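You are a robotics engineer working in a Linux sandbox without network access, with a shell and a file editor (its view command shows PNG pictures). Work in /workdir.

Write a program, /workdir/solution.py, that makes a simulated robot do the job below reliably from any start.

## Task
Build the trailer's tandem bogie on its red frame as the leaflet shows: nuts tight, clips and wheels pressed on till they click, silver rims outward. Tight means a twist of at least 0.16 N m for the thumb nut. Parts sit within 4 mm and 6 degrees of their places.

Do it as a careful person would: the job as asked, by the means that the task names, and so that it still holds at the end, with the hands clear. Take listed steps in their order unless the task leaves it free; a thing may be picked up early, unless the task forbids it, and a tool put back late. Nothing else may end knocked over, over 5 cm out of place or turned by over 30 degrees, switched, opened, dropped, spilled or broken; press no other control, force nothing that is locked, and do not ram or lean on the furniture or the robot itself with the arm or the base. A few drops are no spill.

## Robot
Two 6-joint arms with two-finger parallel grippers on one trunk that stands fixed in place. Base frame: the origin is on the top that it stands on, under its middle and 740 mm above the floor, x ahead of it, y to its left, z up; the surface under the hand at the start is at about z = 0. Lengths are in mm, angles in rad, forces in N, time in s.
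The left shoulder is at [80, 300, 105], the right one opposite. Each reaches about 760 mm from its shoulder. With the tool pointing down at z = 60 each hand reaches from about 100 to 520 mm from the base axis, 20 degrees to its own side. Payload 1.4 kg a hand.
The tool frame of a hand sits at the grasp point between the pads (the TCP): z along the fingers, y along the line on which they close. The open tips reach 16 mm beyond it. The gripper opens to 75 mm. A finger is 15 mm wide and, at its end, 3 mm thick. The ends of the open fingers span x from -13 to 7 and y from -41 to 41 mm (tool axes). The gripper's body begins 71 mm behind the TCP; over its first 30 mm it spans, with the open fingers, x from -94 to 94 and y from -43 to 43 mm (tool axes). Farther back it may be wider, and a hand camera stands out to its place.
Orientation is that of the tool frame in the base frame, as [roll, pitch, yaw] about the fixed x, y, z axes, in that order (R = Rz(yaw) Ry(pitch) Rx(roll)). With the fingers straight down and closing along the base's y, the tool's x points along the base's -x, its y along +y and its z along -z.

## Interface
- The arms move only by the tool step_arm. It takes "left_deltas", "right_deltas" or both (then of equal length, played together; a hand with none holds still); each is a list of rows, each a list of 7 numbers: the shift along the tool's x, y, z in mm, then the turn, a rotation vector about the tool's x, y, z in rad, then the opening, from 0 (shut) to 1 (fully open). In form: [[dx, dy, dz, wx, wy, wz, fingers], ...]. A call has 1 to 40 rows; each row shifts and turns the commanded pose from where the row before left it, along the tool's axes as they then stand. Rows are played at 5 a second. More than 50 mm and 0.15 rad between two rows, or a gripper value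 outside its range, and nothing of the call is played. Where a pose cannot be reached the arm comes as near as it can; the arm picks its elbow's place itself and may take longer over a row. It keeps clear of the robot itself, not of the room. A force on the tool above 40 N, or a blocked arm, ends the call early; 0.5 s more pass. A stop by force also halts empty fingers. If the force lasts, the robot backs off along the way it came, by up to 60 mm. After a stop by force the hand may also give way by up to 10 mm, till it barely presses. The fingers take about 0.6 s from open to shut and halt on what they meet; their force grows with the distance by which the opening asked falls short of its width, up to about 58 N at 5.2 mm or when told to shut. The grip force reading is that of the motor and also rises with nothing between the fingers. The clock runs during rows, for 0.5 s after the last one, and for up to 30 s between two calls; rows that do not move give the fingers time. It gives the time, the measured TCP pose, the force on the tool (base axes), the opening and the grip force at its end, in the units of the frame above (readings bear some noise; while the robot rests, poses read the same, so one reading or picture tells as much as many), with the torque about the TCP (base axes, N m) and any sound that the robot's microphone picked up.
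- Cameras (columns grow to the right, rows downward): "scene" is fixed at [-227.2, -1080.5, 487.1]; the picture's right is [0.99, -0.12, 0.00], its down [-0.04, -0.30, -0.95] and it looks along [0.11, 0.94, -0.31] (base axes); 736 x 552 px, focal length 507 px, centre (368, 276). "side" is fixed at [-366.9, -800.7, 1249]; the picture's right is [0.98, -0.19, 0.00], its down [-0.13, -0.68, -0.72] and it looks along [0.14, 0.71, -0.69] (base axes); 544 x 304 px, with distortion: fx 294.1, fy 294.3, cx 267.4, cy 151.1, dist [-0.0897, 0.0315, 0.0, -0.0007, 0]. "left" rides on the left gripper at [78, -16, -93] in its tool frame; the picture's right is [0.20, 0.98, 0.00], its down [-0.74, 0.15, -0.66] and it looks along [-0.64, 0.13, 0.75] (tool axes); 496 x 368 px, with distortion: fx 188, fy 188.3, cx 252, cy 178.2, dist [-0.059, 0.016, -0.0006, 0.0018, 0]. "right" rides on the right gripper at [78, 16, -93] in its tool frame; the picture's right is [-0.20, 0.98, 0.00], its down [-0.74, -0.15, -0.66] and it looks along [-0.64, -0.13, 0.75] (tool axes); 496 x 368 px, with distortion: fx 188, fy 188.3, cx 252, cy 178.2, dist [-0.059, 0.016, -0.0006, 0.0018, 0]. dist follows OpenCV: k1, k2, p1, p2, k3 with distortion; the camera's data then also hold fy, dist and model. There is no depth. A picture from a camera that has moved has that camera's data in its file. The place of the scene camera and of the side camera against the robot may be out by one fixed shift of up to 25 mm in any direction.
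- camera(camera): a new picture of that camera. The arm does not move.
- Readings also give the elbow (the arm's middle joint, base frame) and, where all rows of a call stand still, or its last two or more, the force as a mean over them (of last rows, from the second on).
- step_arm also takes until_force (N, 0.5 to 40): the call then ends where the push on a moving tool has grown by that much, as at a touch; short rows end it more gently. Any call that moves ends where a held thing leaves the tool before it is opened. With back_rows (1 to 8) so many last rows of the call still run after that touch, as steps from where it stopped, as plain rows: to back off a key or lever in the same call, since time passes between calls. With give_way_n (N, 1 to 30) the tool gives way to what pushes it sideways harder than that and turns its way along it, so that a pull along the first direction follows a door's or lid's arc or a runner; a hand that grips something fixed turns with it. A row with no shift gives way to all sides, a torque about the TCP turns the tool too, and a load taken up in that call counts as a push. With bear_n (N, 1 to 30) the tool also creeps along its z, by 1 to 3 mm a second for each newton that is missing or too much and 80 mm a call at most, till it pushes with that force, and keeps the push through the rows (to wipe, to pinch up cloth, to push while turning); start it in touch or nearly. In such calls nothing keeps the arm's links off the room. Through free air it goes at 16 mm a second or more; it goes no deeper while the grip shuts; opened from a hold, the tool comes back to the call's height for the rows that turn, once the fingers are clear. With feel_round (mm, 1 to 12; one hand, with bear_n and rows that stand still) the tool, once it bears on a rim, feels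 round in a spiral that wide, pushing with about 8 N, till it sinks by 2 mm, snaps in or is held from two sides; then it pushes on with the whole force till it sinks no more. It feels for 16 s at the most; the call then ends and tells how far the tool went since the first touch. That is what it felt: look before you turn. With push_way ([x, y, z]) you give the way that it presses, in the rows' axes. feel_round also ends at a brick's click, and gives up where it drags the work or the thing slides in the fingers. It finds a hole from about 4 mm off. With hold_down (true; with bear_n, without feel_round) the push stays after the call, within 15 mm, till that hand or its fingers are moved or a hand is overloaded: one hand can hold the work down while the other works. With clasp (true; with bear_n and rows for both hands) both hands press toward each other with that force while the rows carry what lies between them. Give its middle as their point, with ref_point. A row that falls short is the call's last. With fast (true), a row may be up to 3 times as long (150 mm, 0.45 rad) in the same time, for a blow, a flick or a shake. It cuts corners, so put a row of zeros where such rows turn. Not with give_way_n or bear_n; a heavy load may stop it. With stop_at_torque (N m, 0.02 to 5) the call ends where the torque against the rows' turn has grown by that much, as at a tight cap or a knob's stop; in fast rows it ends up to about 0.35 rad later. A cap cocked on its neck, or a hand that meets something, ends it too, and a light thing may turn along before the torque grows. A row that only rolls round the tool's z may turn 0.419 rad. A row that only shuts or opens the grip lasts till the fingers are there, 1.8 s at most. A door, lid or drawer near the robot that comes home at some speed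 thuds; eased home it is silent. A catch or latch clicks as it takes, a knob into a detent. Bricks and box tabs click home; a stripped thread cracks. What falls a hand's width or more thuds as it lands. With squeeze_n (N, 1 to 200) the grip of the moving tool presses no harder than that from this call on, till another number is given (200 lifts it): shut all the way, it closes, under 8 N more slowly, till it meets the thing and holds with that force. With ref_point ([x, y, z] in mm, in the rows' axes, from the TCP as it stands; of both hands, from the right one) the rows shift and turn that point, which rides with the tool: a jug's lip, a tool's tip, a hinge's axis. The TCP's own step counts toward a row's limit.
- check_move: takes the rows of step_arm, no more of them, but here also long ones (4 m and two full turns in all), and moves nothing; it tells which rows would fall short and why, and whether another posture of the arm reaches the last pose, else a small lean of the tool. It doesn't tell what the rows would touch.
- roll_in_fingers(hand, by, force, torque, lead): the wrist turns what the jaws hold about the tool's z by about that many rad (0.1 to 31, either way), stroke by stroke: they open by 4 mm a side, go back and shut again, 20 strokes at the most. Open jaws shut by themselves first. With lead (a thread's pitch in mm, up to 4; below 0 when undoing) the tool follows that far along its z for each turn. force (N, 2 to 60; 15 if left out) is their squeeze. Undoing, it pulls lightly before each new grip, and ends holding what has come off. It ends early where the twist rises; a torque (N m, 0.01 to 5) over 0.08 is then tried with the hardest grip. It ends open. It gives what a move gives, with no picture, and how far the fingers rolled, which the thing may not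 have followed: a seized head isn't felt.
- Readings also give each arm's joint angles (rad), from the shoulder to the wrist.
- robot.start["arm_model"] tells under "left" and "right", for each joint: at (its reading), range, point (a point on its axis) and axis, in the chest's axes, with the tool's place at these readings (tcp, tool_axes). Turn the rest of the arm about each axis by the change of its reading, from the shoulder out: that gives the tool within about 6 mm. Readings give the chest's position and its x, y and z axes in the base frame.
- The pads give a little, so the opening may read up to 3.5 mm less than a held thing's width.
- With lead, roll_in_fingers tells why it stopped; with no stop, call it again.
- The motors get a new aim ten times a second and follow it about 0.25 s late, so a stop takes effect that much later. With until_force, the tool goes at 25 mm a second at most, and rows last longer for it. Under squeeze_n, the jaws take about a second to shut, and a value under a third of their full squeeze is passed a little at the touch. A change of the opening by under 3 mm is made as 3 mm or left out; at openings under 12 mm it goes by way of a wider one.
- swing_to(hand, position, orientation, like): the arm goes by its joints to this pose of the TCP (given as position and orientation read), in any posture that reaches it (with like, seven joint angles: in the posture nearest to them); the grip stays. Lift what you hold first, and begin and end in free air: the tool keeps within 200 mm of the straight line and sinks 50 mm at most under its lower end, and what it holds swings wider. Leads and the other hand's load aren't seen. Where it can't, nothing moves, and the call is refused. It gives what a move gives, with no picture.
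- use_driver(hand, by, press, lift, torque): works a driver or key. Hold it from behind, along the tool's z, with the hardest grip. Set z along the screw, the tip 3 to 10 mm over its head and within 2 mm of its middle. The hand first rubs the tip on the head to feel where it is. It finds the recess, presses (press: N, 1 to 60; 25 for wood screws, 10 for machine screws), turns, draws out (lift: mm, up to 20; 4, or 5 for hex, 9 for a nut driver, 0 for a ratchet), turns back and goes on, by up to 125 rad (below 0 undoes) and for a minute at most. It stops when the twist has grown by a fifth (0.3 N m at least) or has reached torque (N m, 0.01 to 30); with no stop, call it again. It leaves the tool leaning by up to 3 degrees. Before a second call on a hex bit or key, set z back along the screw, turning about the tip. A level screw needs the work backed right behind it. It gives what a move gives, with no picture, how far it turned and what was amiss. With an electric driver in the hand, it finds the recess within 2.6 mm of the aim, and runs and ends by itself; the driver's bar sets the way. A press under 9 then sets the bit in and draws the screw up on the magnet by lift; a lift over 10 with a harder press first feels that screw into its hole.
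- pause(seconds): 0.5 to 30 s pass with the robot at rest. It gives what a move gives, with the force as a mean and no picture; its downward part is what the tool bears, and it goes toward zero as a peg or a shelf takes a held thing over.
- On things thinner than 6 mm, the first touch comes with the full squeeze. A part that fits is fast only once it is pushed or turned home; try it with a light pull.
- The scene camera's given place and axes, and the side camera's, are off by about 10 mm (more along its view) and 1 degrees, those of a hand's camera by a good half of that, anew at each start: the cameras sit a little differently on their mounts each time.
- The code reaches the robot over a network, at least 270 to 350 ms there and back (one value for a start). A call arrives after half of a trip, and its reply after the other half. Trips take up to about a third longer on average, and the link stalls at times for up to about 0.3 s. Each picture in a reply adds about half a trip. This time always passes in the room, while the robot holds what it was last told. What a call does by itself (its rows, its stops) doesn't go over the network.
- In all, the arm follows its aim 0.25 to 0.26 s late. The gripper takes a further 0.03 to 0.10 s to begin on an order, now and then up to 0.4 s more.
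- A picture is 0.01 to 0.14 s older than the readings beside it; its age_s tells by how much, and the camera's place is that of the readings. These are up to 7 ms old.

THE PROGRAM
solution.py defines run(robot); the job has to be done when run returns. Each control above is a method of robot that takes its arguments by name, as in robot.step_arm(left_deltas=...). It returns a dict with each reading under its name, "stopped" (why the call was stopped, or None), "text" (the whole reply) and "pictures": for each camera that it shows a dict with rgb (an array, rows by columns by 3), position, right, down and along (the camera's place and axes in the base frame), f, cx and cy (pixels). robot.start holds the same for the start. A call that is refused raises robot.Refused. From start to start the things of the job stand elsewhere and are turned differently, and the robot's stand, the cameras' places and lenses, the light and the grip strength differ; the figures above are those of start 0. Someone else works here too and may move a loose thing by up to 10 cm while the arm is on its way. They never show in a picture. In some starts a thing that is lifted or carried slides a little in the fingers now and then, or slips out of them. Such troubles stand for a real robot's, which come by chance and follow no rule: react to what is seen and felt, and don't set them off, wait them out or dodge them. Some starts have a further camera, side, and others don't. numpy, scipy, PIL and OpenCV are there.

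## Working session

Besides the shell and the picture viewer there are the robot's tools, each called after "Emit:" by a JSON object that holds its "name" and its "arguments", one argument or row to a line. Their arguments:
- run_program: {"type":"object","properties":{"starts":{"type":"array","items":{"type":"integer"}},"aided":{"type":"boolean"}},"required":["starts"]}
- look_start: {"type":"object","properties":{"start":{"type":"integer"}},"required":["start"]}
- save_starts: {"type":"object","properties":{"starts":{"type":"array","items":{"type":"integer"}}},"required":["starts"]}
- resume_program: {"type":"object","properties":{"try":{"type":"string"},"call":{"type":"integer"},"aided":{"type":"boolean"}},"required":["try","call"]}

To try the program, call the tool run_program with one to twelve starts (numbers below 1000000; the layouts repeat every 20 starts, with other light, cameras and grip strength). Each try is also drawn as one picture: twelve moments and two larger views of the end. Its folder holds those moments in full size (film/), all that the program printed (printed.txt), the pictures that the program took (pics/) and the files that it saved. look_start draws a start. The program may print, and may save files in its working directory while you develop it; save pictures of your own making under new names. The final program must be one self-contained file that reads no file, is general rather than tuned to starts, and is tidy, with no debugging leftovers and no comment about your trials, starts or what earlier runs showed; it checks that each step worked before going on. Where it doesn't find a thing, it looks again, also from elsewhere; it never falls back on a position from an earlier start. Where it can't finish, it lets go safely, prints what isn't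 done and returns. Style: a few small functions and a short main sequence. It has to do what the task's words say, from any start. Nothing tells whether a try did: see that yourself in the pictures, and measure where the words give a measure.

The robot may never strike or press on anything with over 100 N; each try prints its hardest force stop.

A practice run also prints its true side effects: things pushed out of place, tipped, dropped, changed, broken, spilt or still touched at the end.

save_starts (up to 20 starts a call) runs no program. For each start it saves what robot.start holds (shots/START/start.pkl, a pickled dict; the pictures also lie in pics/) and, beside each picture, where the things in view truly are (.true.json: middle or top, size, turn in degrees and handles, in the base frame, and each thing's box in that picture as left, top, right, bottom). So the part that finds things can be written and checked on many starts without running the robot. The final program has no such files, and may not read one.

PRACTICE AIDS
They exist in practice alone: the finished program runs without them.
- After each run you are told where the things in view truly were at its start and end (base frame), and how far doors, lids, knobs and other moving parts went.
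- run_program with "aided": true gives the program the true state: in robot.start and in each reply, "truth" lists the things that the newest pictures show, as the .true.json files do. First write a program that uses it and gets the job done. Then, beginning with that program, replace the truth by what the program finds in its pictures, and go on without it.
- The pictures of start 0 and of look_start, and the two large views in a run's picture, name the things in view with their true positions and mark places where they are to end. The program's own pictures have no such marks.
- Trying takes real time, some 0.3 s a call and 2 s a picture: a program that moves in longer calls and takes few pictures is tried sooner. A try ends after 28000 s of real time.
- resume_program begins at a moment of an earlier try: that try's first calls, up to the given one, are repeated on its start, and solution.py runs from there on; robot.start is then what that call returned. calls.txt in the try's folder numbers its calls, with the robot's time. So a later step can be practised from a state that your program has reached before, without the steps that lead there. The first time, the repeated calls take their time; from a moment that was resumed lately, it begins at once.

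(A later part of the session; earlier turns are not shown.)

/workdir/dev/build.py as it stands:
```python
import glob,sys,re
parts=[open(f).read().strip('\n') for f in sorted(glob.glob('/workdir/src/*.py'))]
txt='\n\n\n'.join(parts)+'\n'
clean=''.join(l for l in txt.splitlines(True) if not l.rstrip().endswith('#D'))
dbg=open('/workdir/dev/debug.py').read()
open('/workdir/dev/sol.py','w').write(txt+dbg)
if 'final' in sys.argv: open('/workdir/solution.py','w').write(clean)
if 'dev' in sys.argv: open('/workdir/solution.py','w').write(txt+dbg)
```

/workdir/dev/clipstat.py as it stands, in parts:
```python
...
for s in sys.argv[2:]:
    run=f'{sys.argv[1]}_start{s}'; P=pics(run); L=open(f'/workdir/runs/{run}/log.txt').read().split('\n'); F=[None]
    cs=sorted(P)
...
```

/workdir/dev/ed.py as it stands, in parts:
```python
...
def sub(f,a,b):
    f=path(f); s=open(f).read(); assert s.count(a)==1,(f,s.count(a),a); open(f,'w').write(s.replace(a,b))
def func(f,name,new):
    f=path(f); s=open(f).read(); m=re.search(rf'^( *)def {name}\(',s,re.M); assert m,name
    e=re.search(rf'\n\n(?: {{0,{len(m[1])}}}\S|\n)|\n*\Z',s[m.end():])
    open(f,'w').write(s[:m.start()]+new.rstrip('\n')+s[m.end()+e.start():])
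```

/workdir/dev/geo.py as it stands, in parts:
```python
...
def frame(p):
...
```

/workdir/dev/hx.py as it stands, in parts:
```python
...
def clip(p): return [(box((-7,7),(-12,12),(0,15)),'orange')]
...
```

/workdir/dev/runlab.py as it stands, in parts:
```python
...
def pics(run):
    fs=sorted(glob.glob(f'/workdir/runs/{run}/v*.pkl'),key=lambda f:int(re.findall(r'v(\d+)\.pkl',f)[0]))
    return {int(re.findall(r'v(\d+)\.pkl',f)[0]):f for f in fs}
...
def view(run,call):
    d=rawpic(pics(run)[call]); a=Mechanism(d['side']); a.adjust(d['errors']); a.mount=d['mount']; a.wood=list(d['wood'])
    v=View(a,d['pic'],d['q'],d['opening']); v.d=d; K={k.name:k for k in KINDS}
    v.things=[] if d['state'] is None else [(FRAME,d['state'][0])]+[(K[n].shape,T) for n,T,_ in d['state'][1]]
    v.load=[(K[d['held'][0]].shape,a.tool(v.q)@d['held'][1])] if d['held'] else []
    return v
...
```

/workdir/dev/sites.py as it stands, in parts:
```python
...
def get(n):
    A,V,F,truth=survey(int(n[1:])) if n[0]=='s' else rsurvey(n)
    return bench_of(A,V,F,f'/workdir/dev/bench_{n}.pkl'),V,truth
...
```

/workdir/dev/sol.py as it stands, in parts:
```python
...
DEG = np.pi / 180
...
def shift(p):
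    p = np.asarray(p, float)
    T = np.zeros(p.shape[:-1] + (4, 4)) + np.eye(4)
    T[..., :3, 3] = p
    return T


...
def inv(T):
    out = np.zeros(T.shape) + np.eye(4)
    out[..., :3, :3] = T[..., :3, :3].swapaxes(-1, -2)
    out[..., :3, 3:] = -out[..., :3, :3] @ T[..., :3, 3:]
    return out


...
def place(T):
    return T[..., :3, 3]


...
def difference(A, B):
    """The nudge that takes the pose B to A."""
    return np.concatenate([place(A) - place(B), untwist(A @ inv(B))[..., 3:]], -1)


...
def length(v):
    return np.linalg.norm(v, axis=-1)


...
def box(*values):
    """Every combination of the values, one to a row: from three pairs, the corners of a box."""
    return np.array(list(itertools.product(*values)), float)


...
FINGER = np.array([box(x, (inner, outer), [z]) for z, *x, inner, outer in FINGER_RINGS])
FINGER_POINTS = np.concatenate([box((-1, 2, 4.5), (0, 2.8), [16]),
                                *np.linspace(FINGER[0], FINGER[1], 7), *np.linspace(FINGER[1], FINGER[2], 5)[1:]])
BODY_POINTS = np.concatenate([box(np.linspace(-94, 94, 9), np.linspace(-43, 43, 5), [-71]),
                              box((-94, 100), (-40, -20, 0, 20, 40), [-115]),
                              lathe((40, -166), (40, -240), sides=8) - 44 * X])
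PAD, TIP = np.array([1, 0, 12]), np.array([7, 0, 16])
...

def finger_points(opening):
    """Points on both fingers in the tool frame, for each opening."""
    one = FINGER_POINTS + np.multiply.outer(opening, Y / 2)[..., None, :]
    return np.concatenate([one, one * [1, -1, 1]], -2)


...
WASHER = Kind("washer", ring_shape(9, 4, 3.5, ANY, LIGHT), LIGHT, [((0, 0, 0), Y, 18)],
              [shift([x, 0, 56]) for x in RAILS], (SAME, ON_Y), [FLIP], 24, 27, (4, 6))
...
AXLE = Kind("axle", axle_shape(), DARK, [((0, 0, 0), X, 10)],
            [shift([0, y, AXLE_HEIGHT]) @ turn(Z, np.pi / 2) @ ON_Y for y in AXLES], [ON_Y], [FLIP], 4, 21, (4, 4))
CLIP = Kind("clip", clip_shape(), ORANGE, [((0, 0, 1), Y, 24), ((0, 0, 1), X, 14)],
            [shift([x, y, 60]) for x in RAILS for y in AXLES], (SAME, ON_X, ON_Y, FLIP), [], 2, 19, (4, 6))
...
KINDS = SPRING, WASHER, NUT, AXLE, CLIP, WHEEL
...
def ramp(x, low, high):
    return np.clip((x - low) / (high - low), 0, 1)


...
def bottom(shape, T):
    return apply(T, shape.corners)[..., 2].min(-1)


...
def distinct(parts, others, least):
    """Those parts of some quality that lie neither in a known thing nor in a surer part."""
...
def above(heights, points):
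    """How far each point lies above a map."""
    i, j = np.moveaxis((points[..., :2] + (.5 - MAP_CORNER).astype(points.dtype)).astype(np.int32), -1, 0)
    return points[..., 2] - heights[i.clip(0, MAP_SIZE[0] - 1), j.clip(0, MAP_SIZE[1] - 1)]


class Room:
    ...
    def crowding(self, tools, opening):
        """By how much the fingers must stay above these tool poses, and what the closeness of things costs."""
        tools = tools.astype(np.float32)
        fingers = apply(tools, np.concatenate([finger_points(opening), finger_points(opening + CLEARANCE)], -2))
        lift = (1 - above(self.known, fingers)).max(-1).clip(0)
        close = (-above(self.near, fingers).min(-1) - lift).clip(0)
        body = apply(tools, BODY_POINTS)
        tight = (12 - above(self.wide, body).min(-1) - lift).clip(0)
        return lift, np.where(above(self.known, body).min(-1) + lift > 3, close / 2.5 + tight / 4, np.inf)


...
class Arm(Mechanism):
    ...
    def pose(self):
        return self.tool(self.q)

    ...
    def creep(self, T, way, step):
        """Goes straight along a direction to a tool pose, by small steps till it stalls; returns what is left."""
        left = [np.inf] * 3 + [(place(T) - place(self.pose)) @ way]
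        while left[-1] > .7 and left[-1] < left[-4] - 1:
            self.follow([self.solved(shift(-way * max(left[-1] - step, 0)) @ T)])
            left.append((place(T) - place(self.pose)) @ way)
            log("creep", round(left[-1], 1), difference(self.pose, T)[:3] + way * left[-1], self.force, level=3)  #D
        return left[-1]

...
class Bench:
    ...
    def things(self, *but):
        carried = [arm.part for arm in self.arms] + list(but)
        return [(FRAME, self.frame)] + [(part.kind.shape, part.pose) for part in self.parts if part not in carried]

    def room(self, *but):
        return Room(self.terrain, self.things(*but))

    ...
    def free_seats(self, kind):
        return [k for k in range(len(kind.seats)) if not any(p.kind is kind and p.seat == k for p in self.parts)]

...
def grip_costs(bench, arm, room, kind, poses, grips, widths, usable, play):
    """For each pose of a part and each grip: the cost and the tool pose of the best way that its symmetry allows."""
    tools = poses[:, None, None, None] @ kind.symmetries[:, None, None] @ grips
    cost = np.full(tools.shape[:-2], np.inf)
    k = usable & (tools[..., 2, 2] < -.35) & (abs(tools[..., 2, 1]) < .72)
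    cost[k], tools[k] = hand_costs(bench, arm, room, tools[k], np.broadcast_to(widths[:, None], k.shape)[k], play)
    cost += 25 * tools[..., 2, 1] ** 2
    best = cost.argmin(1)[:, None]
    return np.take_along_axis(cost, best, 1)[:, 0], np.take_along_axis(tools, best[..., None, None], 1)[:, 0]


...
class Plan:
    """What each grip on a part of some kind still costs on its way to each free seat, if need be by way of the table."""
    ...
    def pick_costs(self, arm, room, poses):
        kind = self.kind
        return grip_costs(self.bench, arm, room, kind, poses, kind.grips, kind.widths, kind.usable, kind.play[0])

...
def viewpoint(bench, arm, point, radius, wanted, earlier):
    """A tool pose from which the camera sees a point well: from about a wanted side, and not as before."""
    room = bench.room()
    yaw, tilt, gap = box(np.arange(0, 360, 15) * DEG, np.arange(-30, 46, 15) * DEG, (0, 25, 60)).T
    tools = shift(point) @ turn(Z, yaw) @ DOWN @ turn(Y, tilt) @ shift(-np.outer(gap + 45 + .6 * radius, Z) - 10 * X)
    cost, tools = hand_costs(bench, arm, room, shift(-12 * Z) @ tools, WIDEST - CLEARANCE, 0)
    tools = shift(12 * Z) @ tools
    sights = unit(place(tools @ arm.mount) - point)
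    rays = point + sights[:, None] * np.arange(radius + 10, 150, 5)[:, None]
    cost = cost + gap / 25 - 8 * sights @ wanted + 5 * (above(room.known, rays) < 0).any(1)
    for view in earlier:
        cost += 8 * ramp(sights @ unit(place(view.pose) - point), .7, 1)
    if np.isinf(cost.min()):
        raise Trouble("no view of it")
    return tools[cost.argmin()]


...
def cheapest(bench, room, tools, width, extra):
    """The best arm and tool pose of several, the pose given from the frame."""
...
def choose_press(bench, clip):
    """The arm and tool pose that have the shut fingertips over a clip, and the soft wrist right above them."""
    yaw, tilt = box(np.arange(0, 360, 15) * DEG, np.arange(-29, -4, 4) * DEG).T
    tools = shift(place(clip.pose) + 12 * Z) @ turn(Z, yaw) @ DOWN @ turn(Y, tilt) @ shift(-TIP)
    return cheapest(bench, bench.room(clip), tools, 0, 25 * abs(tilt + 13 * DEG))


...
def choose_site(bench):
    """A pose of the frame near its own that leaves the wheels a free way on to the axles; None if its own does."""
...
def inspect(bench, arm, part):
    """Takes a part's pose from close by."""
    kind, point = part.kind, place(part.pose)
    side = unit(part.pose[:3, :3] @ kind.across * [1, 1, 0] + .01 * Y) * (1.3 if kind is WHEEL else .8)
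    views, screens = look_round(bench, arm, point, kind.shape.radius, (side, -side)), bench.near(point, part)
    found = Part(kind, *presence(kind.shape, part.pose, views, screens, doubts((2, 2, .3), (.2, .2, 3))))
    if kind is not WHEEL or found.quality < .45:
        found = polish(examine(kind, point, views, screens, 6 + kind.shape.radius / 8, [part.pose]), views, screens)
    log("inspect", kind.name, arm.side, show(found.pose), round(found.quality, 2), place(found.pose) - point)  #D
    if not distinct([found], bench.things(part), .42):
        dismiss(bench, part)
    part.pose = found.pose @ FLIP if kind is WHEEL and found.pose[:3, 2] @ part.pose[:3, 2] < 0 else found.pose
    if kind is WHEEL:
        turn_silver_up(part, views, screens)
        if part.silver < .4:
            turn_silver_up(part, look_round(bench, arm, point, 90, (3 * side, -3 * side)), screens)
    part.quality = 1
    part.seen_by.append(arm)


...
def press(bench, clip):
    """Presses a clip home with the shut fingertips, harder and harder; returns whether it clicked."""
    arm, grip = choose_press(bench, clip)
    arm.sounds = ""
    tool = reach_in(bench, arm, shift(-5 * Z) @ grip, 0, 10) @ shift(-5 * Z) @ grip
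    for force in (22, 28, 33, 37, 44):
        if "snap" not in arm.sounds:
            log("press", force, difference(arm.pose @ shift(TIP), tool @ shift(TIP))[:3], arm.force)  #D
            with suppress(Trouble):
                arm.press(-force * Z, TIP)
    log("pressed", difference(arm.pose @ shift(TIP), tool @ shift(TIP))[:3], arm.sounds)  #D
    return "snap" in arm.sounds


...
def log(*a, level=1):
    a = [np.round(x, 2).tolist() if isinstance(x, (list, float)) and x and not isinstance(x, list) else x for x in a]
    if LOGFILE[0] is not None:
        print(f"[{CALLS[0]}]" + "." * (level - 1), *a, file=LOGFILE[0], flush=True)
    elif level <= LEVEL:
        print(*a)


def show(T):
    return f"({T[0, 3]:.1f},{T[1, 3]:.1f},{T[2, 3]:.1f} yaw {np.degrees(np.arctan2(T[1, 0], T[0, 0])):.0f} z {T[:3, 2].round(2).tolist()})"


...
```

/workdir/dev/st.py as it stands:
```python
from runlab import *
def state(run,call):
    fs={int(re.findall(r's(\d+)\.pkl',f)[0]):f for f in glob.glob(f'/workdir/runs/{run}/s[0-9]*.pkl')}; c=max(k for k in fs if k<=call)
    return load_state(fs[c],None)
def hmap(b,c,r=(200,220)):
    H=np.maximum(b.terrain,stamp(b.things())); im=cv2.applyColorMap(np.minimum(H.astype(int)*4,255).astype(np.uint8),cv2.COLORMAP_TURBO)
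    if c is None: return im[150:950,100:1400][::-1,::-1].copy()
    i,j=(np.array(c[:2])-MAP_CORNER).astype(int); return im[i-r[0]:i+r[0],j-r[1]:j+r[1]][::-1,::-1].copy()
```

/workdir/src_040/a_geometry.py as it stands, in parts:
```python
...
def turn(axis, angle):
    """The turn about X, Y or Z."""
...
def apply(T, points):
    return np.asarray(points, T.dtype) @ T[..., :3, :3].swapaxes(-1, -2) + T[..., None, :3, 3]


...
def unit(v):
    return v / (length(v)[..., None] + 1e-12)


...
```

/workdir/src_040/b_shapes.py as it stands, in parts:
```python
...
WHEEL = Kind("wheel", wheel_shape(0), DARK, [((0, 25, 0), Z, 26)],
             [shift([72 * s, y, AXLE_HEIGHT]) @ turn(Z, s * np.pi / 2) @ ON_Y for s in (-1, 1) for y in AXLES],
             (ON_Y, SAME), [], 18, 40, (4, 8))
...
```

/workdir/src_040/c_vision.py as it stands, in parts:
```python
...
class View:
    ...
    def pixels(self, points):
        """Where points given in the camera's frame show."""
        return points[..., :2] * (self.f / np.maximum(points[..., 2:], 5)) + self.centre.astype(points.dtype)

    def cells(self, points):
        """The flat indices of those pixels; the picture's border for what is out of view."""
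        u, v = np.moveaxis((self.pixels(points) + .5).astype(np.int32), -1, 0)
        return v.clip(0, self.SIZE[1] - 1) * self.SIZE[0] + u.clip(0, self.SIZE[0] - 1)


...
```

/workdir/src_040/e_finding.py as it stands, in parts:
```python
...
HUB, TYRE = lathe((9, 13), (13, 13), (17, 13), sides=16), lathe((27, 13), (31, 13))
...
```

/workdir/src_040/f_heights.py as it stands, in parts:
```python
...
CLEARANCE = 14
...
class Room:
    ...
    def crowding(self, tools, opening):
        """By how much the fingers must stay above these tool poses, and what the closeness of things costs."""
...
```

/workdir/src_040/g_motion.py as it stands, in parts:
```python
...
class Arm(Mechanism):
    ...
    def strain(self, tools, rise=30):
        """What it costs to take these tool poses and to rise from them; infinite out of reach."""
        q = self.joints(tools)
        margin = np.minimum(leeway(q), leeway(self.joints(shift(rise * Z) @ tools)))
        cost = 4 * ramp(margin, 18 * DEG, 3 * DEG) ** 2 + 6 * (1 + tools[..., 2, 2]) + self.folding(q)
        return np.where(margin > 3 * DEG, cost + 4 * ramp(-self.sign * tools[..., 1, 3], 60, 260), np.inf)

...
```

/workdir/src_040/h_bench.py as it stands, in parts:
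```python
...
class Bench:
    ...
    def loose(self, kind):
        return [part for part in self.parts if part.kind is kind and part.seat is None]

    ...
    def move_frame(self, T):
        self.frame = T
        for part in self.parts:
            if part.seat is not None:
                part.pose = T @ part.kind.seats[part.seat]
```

```bash
cd /workdir/dev; cat ed.py; cat > t.py <<'E'
from ed import *
sub('b','''FINGER_POINTS = np.concatenate([box((-1, 2, 4.5), (0, 2.8), [16]),
                                *np.linspace(FINGER[0], FINGER[1], 7), *np.linspace(FINGER[1], FINGER[2], 5)[1:]])
BODY_POINTS = np.concatenate([box(np.linspace(-94, 94, 9), np.linspace(-43, 43, 5), [-71]),
''','''BODY_POINTS = np.concatenate([box(np.linspace(-94, 94, 9), np.linspace(-43, 43, 5), [-71]),
                              box([-102], (-20, 0, 20), [-58]),
''')
sub('b','''def finger_points(opening):''','''def finger_ring(z):
    """Points round a finger at some height. Its back counts as one straight slope."""
    inner, outer = (np.interp(-z, -FINGER[:, 0, 2], FINGER[:, k, 1]) for k in (0, 1))
    back = -4.4 - 1.17 * (16 - z)
    side = np.linspace(7, back, 5 if z > 15 else 3 if z > -15 else 5)
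    return np.r_[box(side, [outer], [z]), box((7, back), [inner], [z]), [[back, (inner + outer) / 2, z]]]


FINGER_POINTS = np.concatenate([box((-1.5, 1.3, 4.2), [0], [16]), *map(finger_ring, np.r_[16:-15:-4.5, -18:-57:-7.5])])


def finger_points(opening):''')
sub('i','''    tools = poses[:, None, None, None] @ kind.symmetries[:, None, None] @ grips
    cost = np.full''','''    sunk = shift(np.outer(bottom(kind.shape, poses).clip(None, 0), Z))[:, None, None]
    tools = (inv(sunk) @ poses[:, None, None])[:, None] @ kind.symmetries[:, None, None] @ grips
    cost = np.full''')
sub('i','''    return np.take_along_axis(cost, best, 1)[:, 0], np.take_along_axis(tools, best[..., None, None], 1)[:, 0]''',
'''    return np.take_along_axis(cost, best, 1)[:, 0], sunk @ np.take_along_axis(tools, best[..., None, None], 1)[:, 0]''')
sub('i','''np.arange(-30, 46, 15) * DEG, (0, 25, 60)).T''','''np.arange(-45, 46, 15) * DEG, (0, 25, 60, 110)).T''')
sub('f','''        return lift, np.where(above(self.known, body).min(-1) + lift > 3, close / 2.5 + tight / 4, np.inf)''',
'''        free = (above(self.known, body).min(-1) + lift > 3) & (above(self.near, body).min(-1) > -25) & (close < 45)
        return lift, np.where(free, close / 2.5 + tight / 4, np.inf)''')
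sub('i','''    return cheapest(bench, bench.room(clip), tools, 0, 25 * abs(tilt + 13 * DEG))''',
'''    towards_drum = -tools[:, :3, 0] @ bench.frame[:3, 0] * np.sign(CLIP.seats[clip.seat, 0, 3])
    return cheapest(bench, bench.room(clip), tools, 0, 25 * abs(tilt + 13 * DEG) + 20 * ramp(towards_drum, -.2, .6))''')
sub('j','''    if not distinct([found], bench.things(part), .42):''','''    at_seat = (length(place(bench.frame @ kind.seats[bench.free_seats(kind)]) - place(found.pose)) < 20).any()
    if not distinct([found], [] if at_seat else bench.things(part), .42):''')
sub('g','''        left = [np.inf] * 3 + [(place(T) - place(self.pose)) @ way]
        while left[-1] > .7 and left[-1] < left[-4] - 1:''','''        left, limit = [np.inf] * 3 + [(place(T) - place(self.pose)) @ way], min(way @ self.force, 0) - 17
        while left[-1] > .7 and left[-1] < left[-4] - 1 and way @ self.force > limit:''')
sub('j','''        if "snap" not in arm.sounds:
            log("press"''','''        if "snap" not in arm.sounds and length(difference(arm.pose @ shift(TIP), tool @ shift(TIP))[:3]) < 8:
            log("press"''')
E
python t.py; python build.py; python - <<'E'
from sol import *
print(FINGER[0], len(FINGER_POINTS), [ (k.name,k.usable.sum()) for k in KINDS])
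E
sed -n 1,200p plan.py
```

```text
import re,glob
def path(f): return glob.glob(f'/workdir/src/{f[0]}_*.py')[0]
def sub(f,a,b):
    f=path(f); s=open(f).read(); assert s.count(a)==1,(f,s.count(a),a); open(f,'w').write(s.replace(a,b))
def func(f,name,new):
    f=path(f); s=open(f).read(); m=re.search(rf'^( *)def {name}\(',s,re.M); assert m,name
    e=re.search(rf'\n\n(?: {{0,{len(m[1])}}}\S|\n)|\n*\Z',s[m.end():])
    open(f,'w').write(s[:m.start()]+new.rstrip('\n')+s[m.end()+e.start():])
[[ 7.   0.  16. ]
 [ 7.   2.8 16. ]
 [-4.4  0.  16. ]
 [-4.4  2.8 16. ]] 95 [('leaf spring', np.int64(200)), ('washer', np.int64(72)), ('thumb nut', np.int64(72)), ('axle', np.int64(48)), ('clip', np.int64(144)), ('wheel', np.int64(14))]
from sites import *
sol.LEVEL=int(sys.argv[2]) if len(sys.argv)>2 else 0
def tl(T): return round(np.degrees(np.arccos(min(1,-T[2,2]))))
if __name__=='__main__':
  for s in ([a for a in ALL if a!='033_start0' and a!='033_start6'][int(sys.argv[1][1])::2] if sys.argv[1][0]=='h' else [sys.argv[1]]):
    b,V,truth=get(s); print('START',s); t0=time.time(); site=choose_site(b)
    if site is not None: b.move_frame(site)
    for kind in KINDS:
        out=[]; t=time.time()
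        for n in range(10):
            if not b.free_seats(kind): break
            try:
                part,arm,tool,w=choose_pick(b,kind); b.busy=arm; arm.part,arm.held,arm.grasp=part,inv(tool@shift(PAD)@turn(X,-w.slant)@shift(-PAD))@part.pose,w
                seat,T=choose_drop(b,arm); arm.part=None; out.append(f'{arm.side[0]}{tl(tool)}>{tl(T)}'+('*' if seat is None else '')+('S' if w.slant else ''))
                if seat is None: part.pose=levelled(kind,T@arm.held)
                else:
                    part.seat=seat; b.move_frame(b.frame)
                    if kind is NUT: a,ts=choose_stroke(b,part); out[-1]+=f' {a.side[0]}{tl(ts[0])} {(len(ts)-1)*7.5:.0f}'
                    if kind is WHEEL: a,T=choose_pinch(b,part); out[-1]+=f' {a.side[0]}{tl(T)}'
                    if kind is CLIP: a,T=choose_press(b,part); out[-1]+=f' {a.side[0]}{tl(T)}'
            except Trouble as e:
                out.append(str(e)); arm.part=None
                for p,k in zip(b.loose(kind),b.free_seats(kind)): p.seat=k
                b.move_frame(b.frame); break
        print(f'  {kind.name[:2]}',','.join(out),end='')
    print()
```

```bash
cd /workdir/dev; export OMP_NUM_THREADS=1; (time python plan.py h0 > o0.txt 2>&1) 2>&1 | grep real & python plan.py h1 > o1.txt 2>&1; wait; cat o0.txt o1.txt | cut -c1-330
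```

```text
real	1m20.637s
START s0
  le l10>10,l10>10  wa l0>0,l40>40  th l10>10 l0 210,r20>20 r0 210  ax r20>20,r0>0  cl l20>20 r13,l0>0 l13,l40>40 r13,l10>10 l13  wh l10>10 l35,l10>10,no room for the hand
START s5
  le l10>10,l30>40*,l10>10  wa l0>0,l22>20*S,l30>60  th l10>10 l10 210,l30>30 l10 210  ax l20>20,r20>20  cl l10>10 l13,r20>20 r13,l10>10 l13,l30>30*,l30>30 r25  wh l10>10 l35,l10>10,no room for the hand
START s8
  le l20>20,l30>30  wa r10>10,l20>20  th l20>20 r10 202,l40>40 r20 128  ax r10>10,r20>20  cl l20>20 l17,l10>10 l13,r10>10 r13,l10>10*,r20>20 r13  wh r10>30 r35,l10>50 l35,r50>30 r30,r0>40 r35
START s14
  le l0>0,l5>10  wa l20>20,l1>40  th l0>0 l10 135,l20>20 l0 210  ax l0>0,r0>0  cl l0>0 l13,l20>20 r13,l40>40*,r0>0 r13,l30>30*,r10>10 r13  wh r10>10 r30,r10>10 r35,l2>0*,l10>10 l30,l2>0*,l10>10 l35
START s18
  le l9>10,l0>0*,r0>0  wa r0>0,r10>10  th r20>20 r0 210,l20>20 r0 210  ax r0>0,r0>0  cl l10>10 l13,l10>10 l13,r20>20 r13,r10>10 r13  wh r10>10 r30,r10>10 r35,l11>10 l35,l3>20,no room for the hand
START 033_start3
  le l20>20,l40>40  wa l20>20,r20>20  th l20>20 r10 210,r20>20 r0 210  ax r10>10,r0>0  cl r20>20 r13,l20>20 l13,l20>20*,r0>0 r13,l15>0*S,r10>10 r13  wh r10>10 r35,r10>10,no room for the hand
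START 033_start7
  le l0>0,l6>10  wa l0>0,l40>40  th l0>0 l0 210,l10>10 r0 210  ax r10>10,r10>10  cl l0>0 l13,l10>10 l13,r10>10 r13,l33>20*S,r10>10 r13  wh l0>0 l35,l10>10,no room for the hand
START 033_start16
  le l20>20,l20>20  wa r10>10,l10>10  th l20>20 r10 210,l20>20 l20 165  ax r0>0,r20>20Traceback (most recent call last):
  File "/workdir/dev/plan.py", line 13, in <module>
    part,arm,tool,w=choose_pick(b,kind); b.busy=arm; arm.part,arm.held,arm.grasp=part,inv(tool@shift(PAD)@turn(X,-w.slant)@shift(-PAD))@part.pose,w
                                                                                          ~~~~^~~~~~~~~~~
ValueError: matmul: Input operand 0 does not have enough dimensions (has 0, gufunc core with signature (n?,k),(k,m?)->(n?,m?) requires 1)
START s2
  le l10>10,l30>20*,r0>0  wa l10>10,l10>10  th r0>0 r0 210,r10>10 r0 210  ax r0>0,r0>0  cl l10>10 l13,r20>20 r13,l0>0 r13,r10>10 r13  wh r10>10 r30,r0>20 r35,r10>10 r30,r30>10 r35
START s6
  le l21>0,l46>30*,r40>40*,r0>0  wa r10>10,l30>30  th l10>10 r0 210,r20>20 r0 210  ax r0>0,r0>0  cl r0>0 r13,r10>10 r13,r20>20 r13,l10>10 l13  wh l10>10 l30,r10>10 r30,r10>10 r35,l1>0 l30
START s11
  le l30>30,l40>40*,l20>20  wa l20>20,r20>20  th l20>20 r20 142,l30>30 r30 128  ax l20>20,r15>0*S,r20>20  cl l20>20 l13,l20>20 l21,l0>0*,r10>10 r13,l40>40*,r20>20 r17  wh r10>50 l50,l2>20 l35,r0>40 r35,r40>20 r35
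START s15
  le l20>20,l30>30  wa r0>0,l20>20  th l20>20 r10 202,l29>10*,r40>50 r10 210  ax r10>10,r20>20  cl l10>10 l13,l20>20 l21,r20>20*,r10>10 r13,l10>10*,r20>20 r13  wh r10>10 r35,r10>10,no room for the hand
START 033_start1
  le l13>20,l23>30  wa r10>10,l30>30  th l20>20 r10 172,l30>30 r10 210  ax r20>20,r10>10  cl r30>30 l21,l20>20 l13,r10>10 r13,r20>20 r13  wh r10>10 r35,r20>20,no room for the hand
START 033_start4
  le l0>0*,r0>0,l10>10*,r0>0  wa r0>0,l10>10  th l10>10 r0 210,r20>20 r0 210  ax r0>0,r0>0  cl r0>0 r13,l10>10 r13,r20>20 r13,l20>20*,r0>0 r13  wh l0>20 l30,l10>10 r50,r0>0 r30,r10>10,no room for the hand
START 033_start13
  le r10>10,l20>20  wa l20>20,l30>30  th l20>20 r0 210,l20>20 r0 210  ax r0>0,r0>0  cl r0>0 r13,r0>0 r13,l10>10 l13,l20>20*,r20>20 r13  wh r0>0 r35,r10>10,no room for the hand
```

```bash
cd /workdir/dev; cat > t.py <<'E'
from st import *
for run,c in (('040_start7',953),('040_start7',1218),('040_start1',986),('040_start1',1215)):
    b=state(run,c); w=[p for p in b.parts if p.kind is WHEEL and p.seat is not None and not p.checked]
    if not w:
        p=b.loose(WHEEL)[0]; p.seat=b.free_seats(WHEEL)[0]; b.move_frame(b.frame); w=[p]
    wheel=w[0]; room=b.room()
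    flip, tilt, aside = box((0, np.pi), np.arange(-50, 51, 5) * DEG, (13.2, 15, 17)).T
    middle = wheel.pose @ shift(-15.5 * Z) @ turn(X, np.pi / 2) @ turn(Z, flip)
    tools = middle @ turn(Y, tilt) @ shift(-np.outer(aside, X) - 9 * Z)
    lift,cr=room.crowding(tools,61); s=np.min([a.strain(tools) for a in b.arms],0)
    print(run,c,wheel.seat)
    pts=np.concatenate([finger_points(61),finger_points(75)])
    for k in np.argsort(lift+np.minimum(s,99)/10)[:5]:
        h=above(room.known,apply(tools[k],pts)); j=h.argmin(); print('  ',round(flip[k]),round(tilt[k]/DEG),aside[k],lift[k].round(1),cr[k].round(1),s[k].round(1),pts[j].round(),apply(inv(b.frame)@tools[k],pts[j:j+1]).round())
E
python t.py
```

```text
040_start7 953 3
   0 0 13.2 0.0 inf 0.0 [-31. -31.  -6.] [[25.  8. 72.]]
   0 0 15.0 0.0 inf 0.0 [-31. -31.  -6.] [[25.  7. 72.]]
   0 0 17.0 0.0 inf 0.0 [-31. -31.  -6.] [[25.  5. 72.]]
   0 -5 13.2 0.0 inf 0.0 [  7. -38.  -2.] [[18. 47. 68.]]
   0 -5 15.0 0.0 inf 0.0 [-31. -31.  -6.] [[25.  8. 76.]]
040_start7 1218 1
   3 -5 15.0 0.0 inf 0.0 [-31.  31.  -6.] [[-25.   8.  76.]]
   3 -5 13.2 0.0 inf 0.0 [-31.  31.  -6.] [[-25.  10.  76.]]
   3 -5 17.0 0.0 inf 0.0 [-31.  34.  -6.] [[-22.   6.  77.]]
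   3 0 13.2 0.0 inf 0.1 [-31.  31.  -6.] [[-25.   8.  72.]]
   3 0 15.0 0.0 inf 0.1 [-31.  31.  -6.] [[-25.   7.  72.]]
040_start1 986 1
   3 -5 13.2 0.0 inf 0.0 [ 7. 36. -2.] [[-20.  47.  68.]]
   3 -5 15.0 0.0 inf 0.0 [-31.  31.  -6.] [[-25.   8.  76.]]
   3 -5 17.0 0.0 inf 0.0 [-31.  31.  -6.] [[-25.   6.  77.]]
   3 -10 13.2 0.0 inf 0.1 [ 7. 36.  2.] [[-21.  47.  64.]]
   3 -10 17.0 0.0 inf 0.1 [-31.  31.  -6.] [[-25.   8.  81.]]
040_start1 1215 3
   0 -15 17.0 0.0 inf 0.2 [-10. -31.  12.] [[26. 26. 61.]]
   0 -15 15.0 0.0 inf 0.2 [  7. -31.  -2.] [[25. 48. 70.]]
   0 -10 15.0 0.0 inf 0.3 [  7. -44.  -6.] [[12. 47. 74.]]
   0 -10 17.0 0.0 inf 0.4 [-10. -31.  12.] [[26. 26. 59.]]
   0 -20 17.0 0.0 inf 0.4 [  7. -43.  -2.] [[13. 47. 71.]]
```

```bash
cd /workdir/dev; cat > t.py <<'E'
from ed import *
sub('f',''' & (above(self.near, body).min(-1) > -25) & (close < 45)''',''' & (above(self.near, body).min(-1) > -25)''')
E
python t.py; python build.py; export OMP_NUM_THREADS=1; sed -i 's/part,arm,tool,w=choose_pick(b,kind); /part,arm,tool,w=choose_pick(b,kind)\n                if tool is None: raise Trouble(f"NOGRIP {show(part.pose)}")\n                /' plan.py;  python plan.py h0 > o0.txt 2>&1 & python plan.py h1 > o1.txt 2>&1; wait; cat o0.txt o1.txt | tr -d '\n' | sed 's/START/\n/g' | grep "S,\|S \|no \|NOG" | cut -c1-360; cat o0.txt o1.txt | grep -o "\*" | wc -l
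```

```text
 s5  le l10>10,l30>40*,l10>10  wa l0>0,l22>20*S,l30>60  th l10>10 l10 210,l30>30 l10 210  ax l20>20,r20>20  cl l10>10 l13,r20>20 r13,l10>10 l13,l30>30*,l30>30 r25  wh l10>10 l5,l10>10 l10,r0>20 r15,r0>20 l20
 033_start3  le l20>20,l40>40  wa l20>20,r20>20  th l20>20 r10 210,r20>20 r0 210  ax r10>10,r0>0  cl r20>20 r13,l20>20 l13,l20>20*,r0>0 r13,l15>0*S,r10>10 r13  wh r10>10 r0,r10>10 r10,l20>20 l20,l20>20 r15
 033_start7  le l0>0,l6>10  wa l0>0,l40>40  th l0>0 l0 210,l10>10 r0 210  ax r10>10,r10>10  cl l0>0 l13,l10>10 l13,r10>10 r13,l33>20*S,r10>10 r13  wh l0>0 l10,l10>10 l5,r10>10 r10,r10>10 r0
 s11  le l30>30,l40>40*,l20>20  wa l20>20,r20>20  th l20>20 r20 142,l30>30 r30 128  ax l20>20,r15>0*S,r20>20  cl l20>20 l13,l20>20 l21,l0>0*,r10>10 r13,l40>40*,r20>20 r17  wh r10>50 l50,l2>20 l15,r0>40 r30,r40>20 r10
27
```

```bash
cd /workdir/dev; cat > t.py <<'E'
from sites import *
import sol
for s,kind in (('s5',WASHER),('033_start3',CLIP),('033_start7',CLIP),('s11',AXLE)):
    b,V,truth=get(s); site=choose_site(b)
    if site is not None: b.move_frame(site)
    for k in KINDS[:KINDS.index(kind)]:
        for p,j in zip(b.loose(k),b.free_seats(k)): p.seat=j
    b.move_frame(b.frame)
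    plan=Plan(b,kind)
    for part in b.loose(kind):
        room=b.room(part); c=min(plan.pick_costs(a,room,part.pose[None])[0].min() for a in b.arms)
        if c<12: continue
        print(s,show(part.pose),round(c,1))
        tools=(part.pose@kind.symmetries[:,None,None]@kind.grips); w=np.broadcast_to(kind.widths[:,None],tools.shape[:-2]); k=kind.usable&(tools[...,2,2]<-.35)&(abs(tools[...,2,1])<.72); tools,w=tools[k],w[k]
        st=np.min([a.strain(tools) for a in b.arms],0); lift,cr=room.crowding(tools,w); body=apply(tools,BODY_POINTS); fin=apply(tools,np.concatenate([finger_points(w),finger_points(w+14)],-2))
        kn=above(room.known,body).min(-1); nr=above(room.near,body).min(-1); wd=above(room.wide,body).min(-1); cl=above(room.near,fin).min(-1)
        for j in np.argsort(st+lift+(-nr).clip(0)/10+(-cl).clip(0)/3)[:4]: print('   ',show(tools[j]),'strain',st[j].round(1),'lift',lift[j].round(1),'body',kn[j].round(),nr[j].round(),wd[j].round(),BODY_POINTS[above(room.near,body[j]).argmin()].round(),'fin',cl[j].round())
E
python t.py
```

```text
s5 (396.2,636.5,9.2 yaw 87 z [1.0, -0.06, 0.0]) 59.8
    (391.3,639.6,19.7 yaw -175 z [0.49, -0.25, -0.84]) strain 1.0 lift 2.9 body 23.0 23.0 -216.0 [ 94.  43. -71.] fin -2.0
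    (391.3,639.6,19.7 yaw -175 z [0.49, -0.25, -0.84]) strain 1.0 lift 2.9 body 23.0 23.0 -216.0 [ 94.  43. -71.] fin -2.0
    (391.3,639.6,19.7 yaw -175 z [0.49, -0.25, -0.84]) strain 1.0 lift 2.9 body 23.0 23.0 -216.0 [ 94.  43. -71.] fin -2.0
    (391.3,639.6,19.7 yaw -175 z [0.49, -0.25, -0.84]) strain 1.0 lift 2.9 body 23.0 23.0 -216.0 [ 94.  43. -71.] fin -2.0
033_start3 (429.6,8.0,6.0 yaw 2 z [-0.0, 0.0, 1.0]) inf
    (428.5,8.0,19.0 yaw -178 z [0.17, 0.01, -0.98]) strain 0.4 lift 23.8 body -0.0 -0.0 -0.0 [ 94. -43. -71.] fin -31.0
    (428.5,8.0,19.0 yaw -178 z [0.17, 0.01, -0.98]) strain 0.4 lift 23.8 body -0.0 -0.0 -0.0 [ 94. -43. -71.] fin -31.0
    (426.4,7.9,18.6 yaw -178 z [0.34, 0.01, -0.94]) strain 0.4 lift 38.7 body -20.0 -20.0 -20.0 [ 94. -43. -71.] fin -42.0
    (426.4,7.9,18.6 yaw -178 z [0.34, 0.01, -0.94]) strain 0.4 lift 38.7 body -20.0 -20.0 -20.0 [ 94. -43. -71.] fin -42.0
033_start7 (474.7,171.2,6.2 yaw -31 z [0.0, -0.0, 1.0]) 41.3
    (472.1,166.9,18.1 yaw 59 z [0.17, 0.29, -0.94]) strain 0.4 lift 0.0 body 38.0 32.0 -154.0 [ 94.  43. -71.] fin -6.0
    (472.1,166.9,18.1 yaw 59 z [0.17, 0.29, -0.94]) strain 0.4 lift 0.0 body 38.0 32.0 -154.0 [ 94.  43. -71.] fin -6.0
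    (471.2,165.3,17.1 yaw 59 z [0.26, 0.43, -0.87]) strain 0.8 lift 0.0 body 16.0 -16.0 -141.0 [ 70.  22. -71.] fin -8.0
    (471.2,165.3,17.1 yaw 59 z [0.26, 0.43, -0.87]) strain 0.8 lift 0.0 body 16.0 -16.0 -141.0 [ 70.  22. -71.] fin -8.0
s11 (576.1,-287.0,16.1 yaw -173 z [-0.13, 0.99, 0.0]) inf
    (574.9,-277.2,23.0 yaw 97 z [0.11, -0.86, -0.5]) strain inf lift 0.0 body -23.0 -123.0 -278.0 [ 94.   0. -71.] fin -3.0
    (575.0,-278.5,24.6 yaw 97 z [0.1, -0.76, -0.64]) strain inf lift 0.0 body -2.0 -257.0 -257.0 [ 94.   0. -71.] fin -3.0
    (575.2,-280.1,25.9 yaw 97 z [0.08, -0.64, -0.77]) strain inf lift 0.0 body 20.0 -235.0 -235.0 [ 94.   0. -71.] fin -3.0
    (575.5,-281.9,27.0 yaw 97 z [0.06, -0.5, -0.87]) strain inf lift 0.0 body 41.0 -214.0 -214.0 [ 94.   0. -71.] fin -2.0
```

```bash
cd /workdir/dev; cat > t.py <<'E'
from ed import *
func('f','crowding','''    def crowding(self, tools, opening):
        """By how much the fingers must stay above these tool poses, and what the closeness of things costs."""
        tools = tools.astype(np.float32)
        fingers = apply(tools, np.concatenate([finger_points(opening), finger_points(opening + CLEARANCE)], -2))
        lift = (1 - above(self.known, fingers)).max(-1).clip(0)
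        close = (-above(self.near, fingers).min(-1) - lift).clip(0)
        body = apply(tools, BODY_POINTS)
        known, near, wide = (above(heights, body).min(-1) + lift for heights in (self.known, self.near, self.wide))
        cost = close / 2.5 + (12 - wide).clip(0, 36) / 4 - near.clip(None, 0) / 1.5
        return lift, np.where((known > 3) & (near > -25), cost, np.inf)''')
E
python t.py; python build.py; export OMP_NUM_THREADS=1; python plan.py h0 > o0.txt 2>&1 & python plan.py h1 > o1.txt 2>&1; wait; cat o0.txt o1.txt | tr -d '\n' | sed 's/START/\n/g' | grep "S,\|S \|no \|NOG" | cut -c1-360; cat o0.txt o1.txt | grep -o "\*" | wc -l
```

```text
 033_start3  le l20>20,l40>40  wa l20>20,r20>20  th l20>20 r10 210,r20>20 r0 210  ax r10>10,r0>0  cl r20>20 r13,l20>20 l13,l20>20*,r0>0 r13,l15>0*S,r10>10 r13  wh r10>10 r0,r10>10 r10,l20>20 l20,l20>20 r15
 s11  le l30>30,l40>40*,l20>20  wa l20>20,r20>20  th l20>20 r20 142,l30>30 r30 128  ax l20>20,r15>0*S,r20>20  cl l20>20 l13,l20>20 l21,l0>0*,r10>10 r13,l40>40*,r20>20 r17  wh r10>50 l50,l2>20 l15,r0>40 r30,r40>20 r10
24
```

View /workdir/runs/040_start6/film.png

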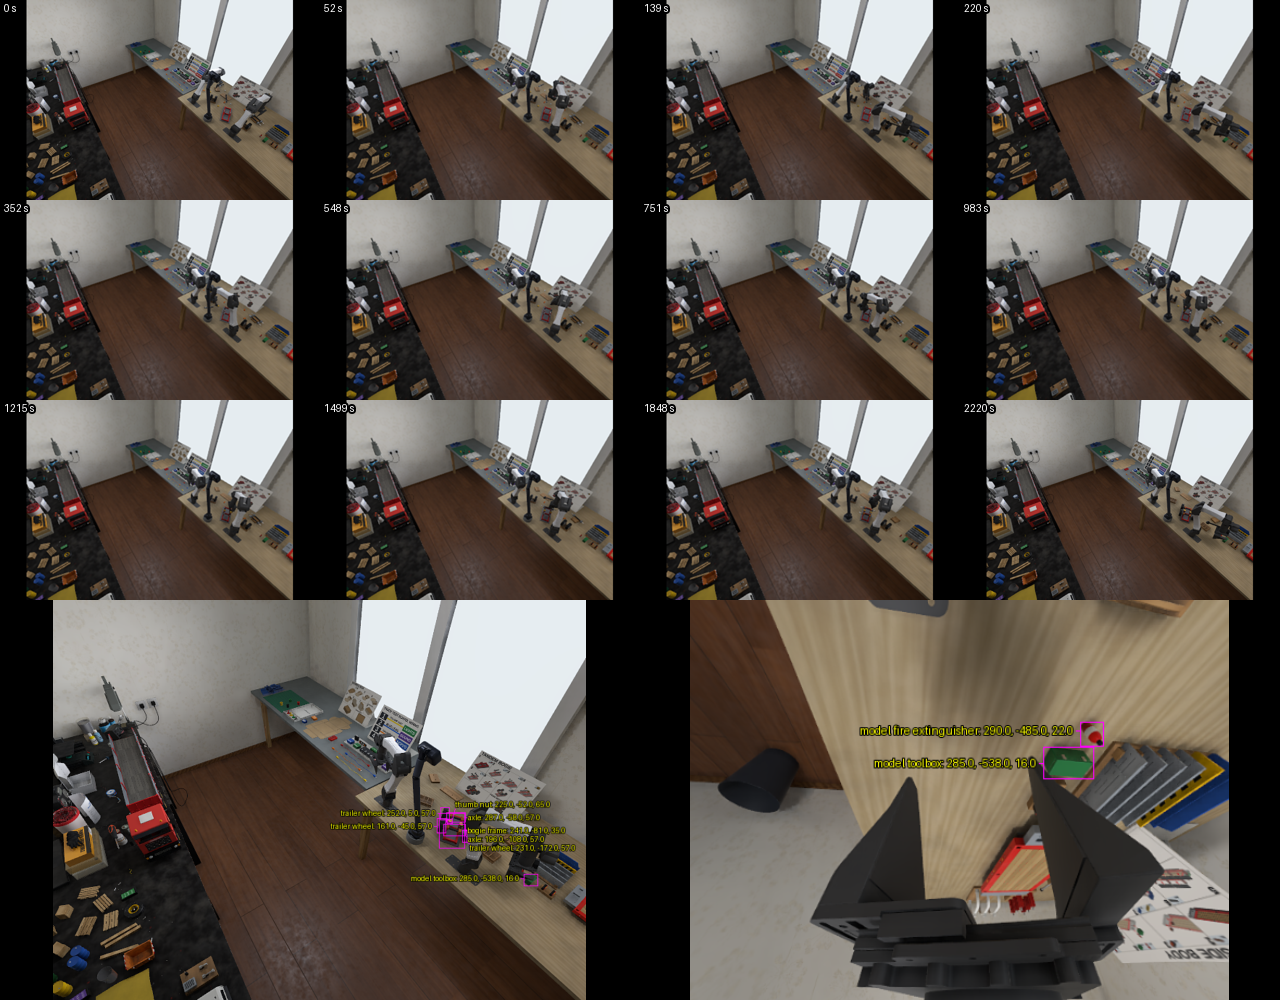

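```bash
cd /workdir/dev; cat > rims.py <<'E'
from st import *
ims=[]
for s in sys.argv[2:]:
    run=f'{sys.argv[1]}_start{s}'; P=pics(run); best={}
    for c in list(P)[-45:]:
        d=pickle.load(open(P[c],'rb'))
        if not d['state']: continue
        W=[(T,k) for n,T,k in d['state'][1] if n=='wheel' and k is not None]
        if not W: continue
        v=view(run,c)
        for T,k in W:
            eye=place(inv(T)@v.pose); uv=v.pixels(apply(inv(v.pose)@T,[[0,0,13]]))[0]
            seen=v.clear.ravel()[v.cells(apply(inv(v.pose)@T,HUB))].mean()
            m=unit(eye)[2]*seen*(apply(inv(v.pose)@T,[[0,0,0]])[0,2]>20)-length(eye)/2000
            if m>best.get(k,(-9,))[0]: best[k]=(m,c,uv,v,length(eye))
    for k in range(4):
        im=np.zeros((110,110,3),np.uint8)
        if k in best:
            m,c,uv,v,r=best[k]; z=110/(v.f*120/r); M=np.array([[z,0,55-z*uv[0]],[0,z,55-z*uv[1]]]); im=cv2.warpAffine(v.rgb[...,::-1].copy(),M,(110,110)); im=((im/255.)**.7*255).astype(np.uint8)
            cv2.putText(im,f'{s}:{k} {m:.1f}',(2,10),0,.35,(0,255,255))
        ims.append(im)
while len(ims)%12: ims.append(ims[0]*0)
cv2.imwrite('v.png',np.vstack([np.hstack(ims[i:i+12]) for i in range(0,len(ims),12)]))
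E
python rims.py 040 1 3 6 7 16 19; grep -h "shine" ../runs/040_start*/log.txt | awk '$1!="[44]" && $1!="[45]" && $1!="[46]"{printf "%s/%s ",$3,$4}'
```

```text
3.66/0 1.33/0 -1.07/0 -2.07/0 0.16/2.07 0.29/1.07 0.43/3.66 0.5/1.33 -0.28/0 -2.33/0 3.32/0 1.91/0 -0.8/0 -1.68/0 -0.63/0 -2.64/0 3.21/0 1.13/0 -0.7/0 -0.93/0 0.29/1.13 0.42/3.21 0.48/0.7 0.07/0.93 0.34/0.63 1.9/0 0.96/0 2.18/0 1.82/0 -1.96/0 -2.3/0 -0.54/0 -1.58/0 0.18/1.58 0.51/0.54 0.33/1.96 0.25/2.3 -0.85/0 0.28/0.85 -0.94/0 -3.59/0 -0.82/0 -2.23/0 0.16/2.23 0.18/0.82 0.1/3.59 0.65/0.94 3.89/0 1.2/0 1.84/0 0.69/0 3.1/0 1.22/0 -0.88/0 -2.19/0 0.19/0.88 0.19/2.19 0.39/3.1 0.42/1.22 3.44/0 0.8/0 -0.59/0 -3.13/0 0.52/3.44 0.26/0.8 0.08/3.13 0.01/0.59 0.19/0.37 
```

View /workdir/dev/v.png

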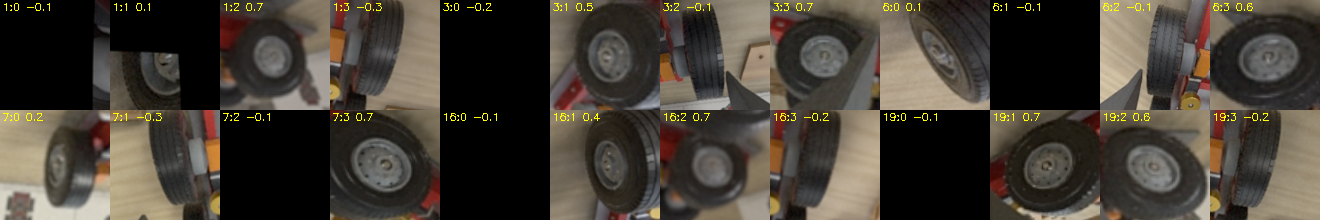

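```bash
cd /workdir/dev; for s in 1 3 4 6 7 10 13 16 18 19; do grep "stroke True\|stroke False True" ../runs/040_start$s/log.txt | sed 's/  */ /g' | cut -c1-75 | awk -v s=$s '{printf "%s %s|",$3 $4 " " $5 " " $6 " " $7 " " $8 $9 $10, ""} END{print " "s}'; done | sed 's/False/F/g; s/True/T/g'
```

```text
FT 13 22.5 22.3 [0.0,-0.04,0.03] |TT 17 23.2 22.1 [-0.02,0.05,-0.03] |FT 89 23.9 22.3 [0.03,-0.01,0.0] |TT 5 22.3 22.3 [-0.05,-0.03,0.02] | 1
FT 78 23.8 22.2 [-0.05,0.04,0.01] |TT 8 23.5 23.5 [0.03,0.05,0.05] |FT 73 22.5 22.5 [0.0,0.08,0.02] |TT 9 23.5 23.5 [0.06,-0.06,0.01] | 3
FT 99 24.0 22.4 [-0.08,0.02,0.01] |TT 10 22.7 22.1 [0.07,-0.06,-0.03] |FT 76 23.0 22.4 [-0.1,-0.02,0.0] |TT 3 23.4 23.4 [0.06,-0.12,0.01] | 4
FT 115 24.0 22.4 [-0.05,-0.02,-0.03] |TT 2 23.6 23.6 [0.02,-0.01,0.04] |FT 38 23.8 22.6 [-0.04,-0.02,-0.03] |TT 11 22.8 22.6 [0.24,-0.14,0.08] | 6
FT 105 23.9 22.3 [-0.02,-0.04,-0.01] |TT 18 23.6 22.0 [-0.08,0.04,-0.03] |FT 84 23.9 22.5 [-0.11,-0.01,0.01] |TT 3 22.9 22.7 [-0.21,-0.18,0.09] | 7
FT 108 24.0 22.4 [-0.03,0.06,0.03] |TT 21 23.6 22.0 [-0.02,-0.03,-0.02] |FT 86 24.0 22.4 [-0.04,-0.02,-0.04] |TT 6 22.4 22.4 [0.14,-0.28,0.04] | 10
FT 82 23.9 22.4 [0.06,-0.09,0.01] |TT 3 22.9 22.9 [0.16,-0.2,0.07] |FT 73 23.7 23.9 [0.0,-0.05,0.0] |TT 25 23.4 22.1 [0.02,-0.06,0.03] | 13
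FT 72 23.0 22.8 [0.07,-0.02,0.03] |TT 4 23.6 23.6 [-0.05,0.01,-0.01] |FT 32 23.8 22.4 [0.06,0.02,0.05] |TT 7 23.4 23.4 [-0.03,0.03,0.02] | 16
FT 94 23.9 22.4 [0.03,-0.08,-0.01] |TT 6 22.7 22.3 [0.07,-0.08,0.01] |FT 79 23.7 22.4 [0.03,0.01,0.03] |TT 13 23.2 23.2 [0.1,-0.06,0.02] | 18
FT 108 24.0 22.5 [-0.06,-0.05,-0.03] |TT 3 23.7 23.7 [-0.03,0.07,0.01] |FT 66 22.8 22.6 [0.03,0.05,0.04] |TT 4 23.7 23.7 [-0.03,0.01,-0.03] | 19
```

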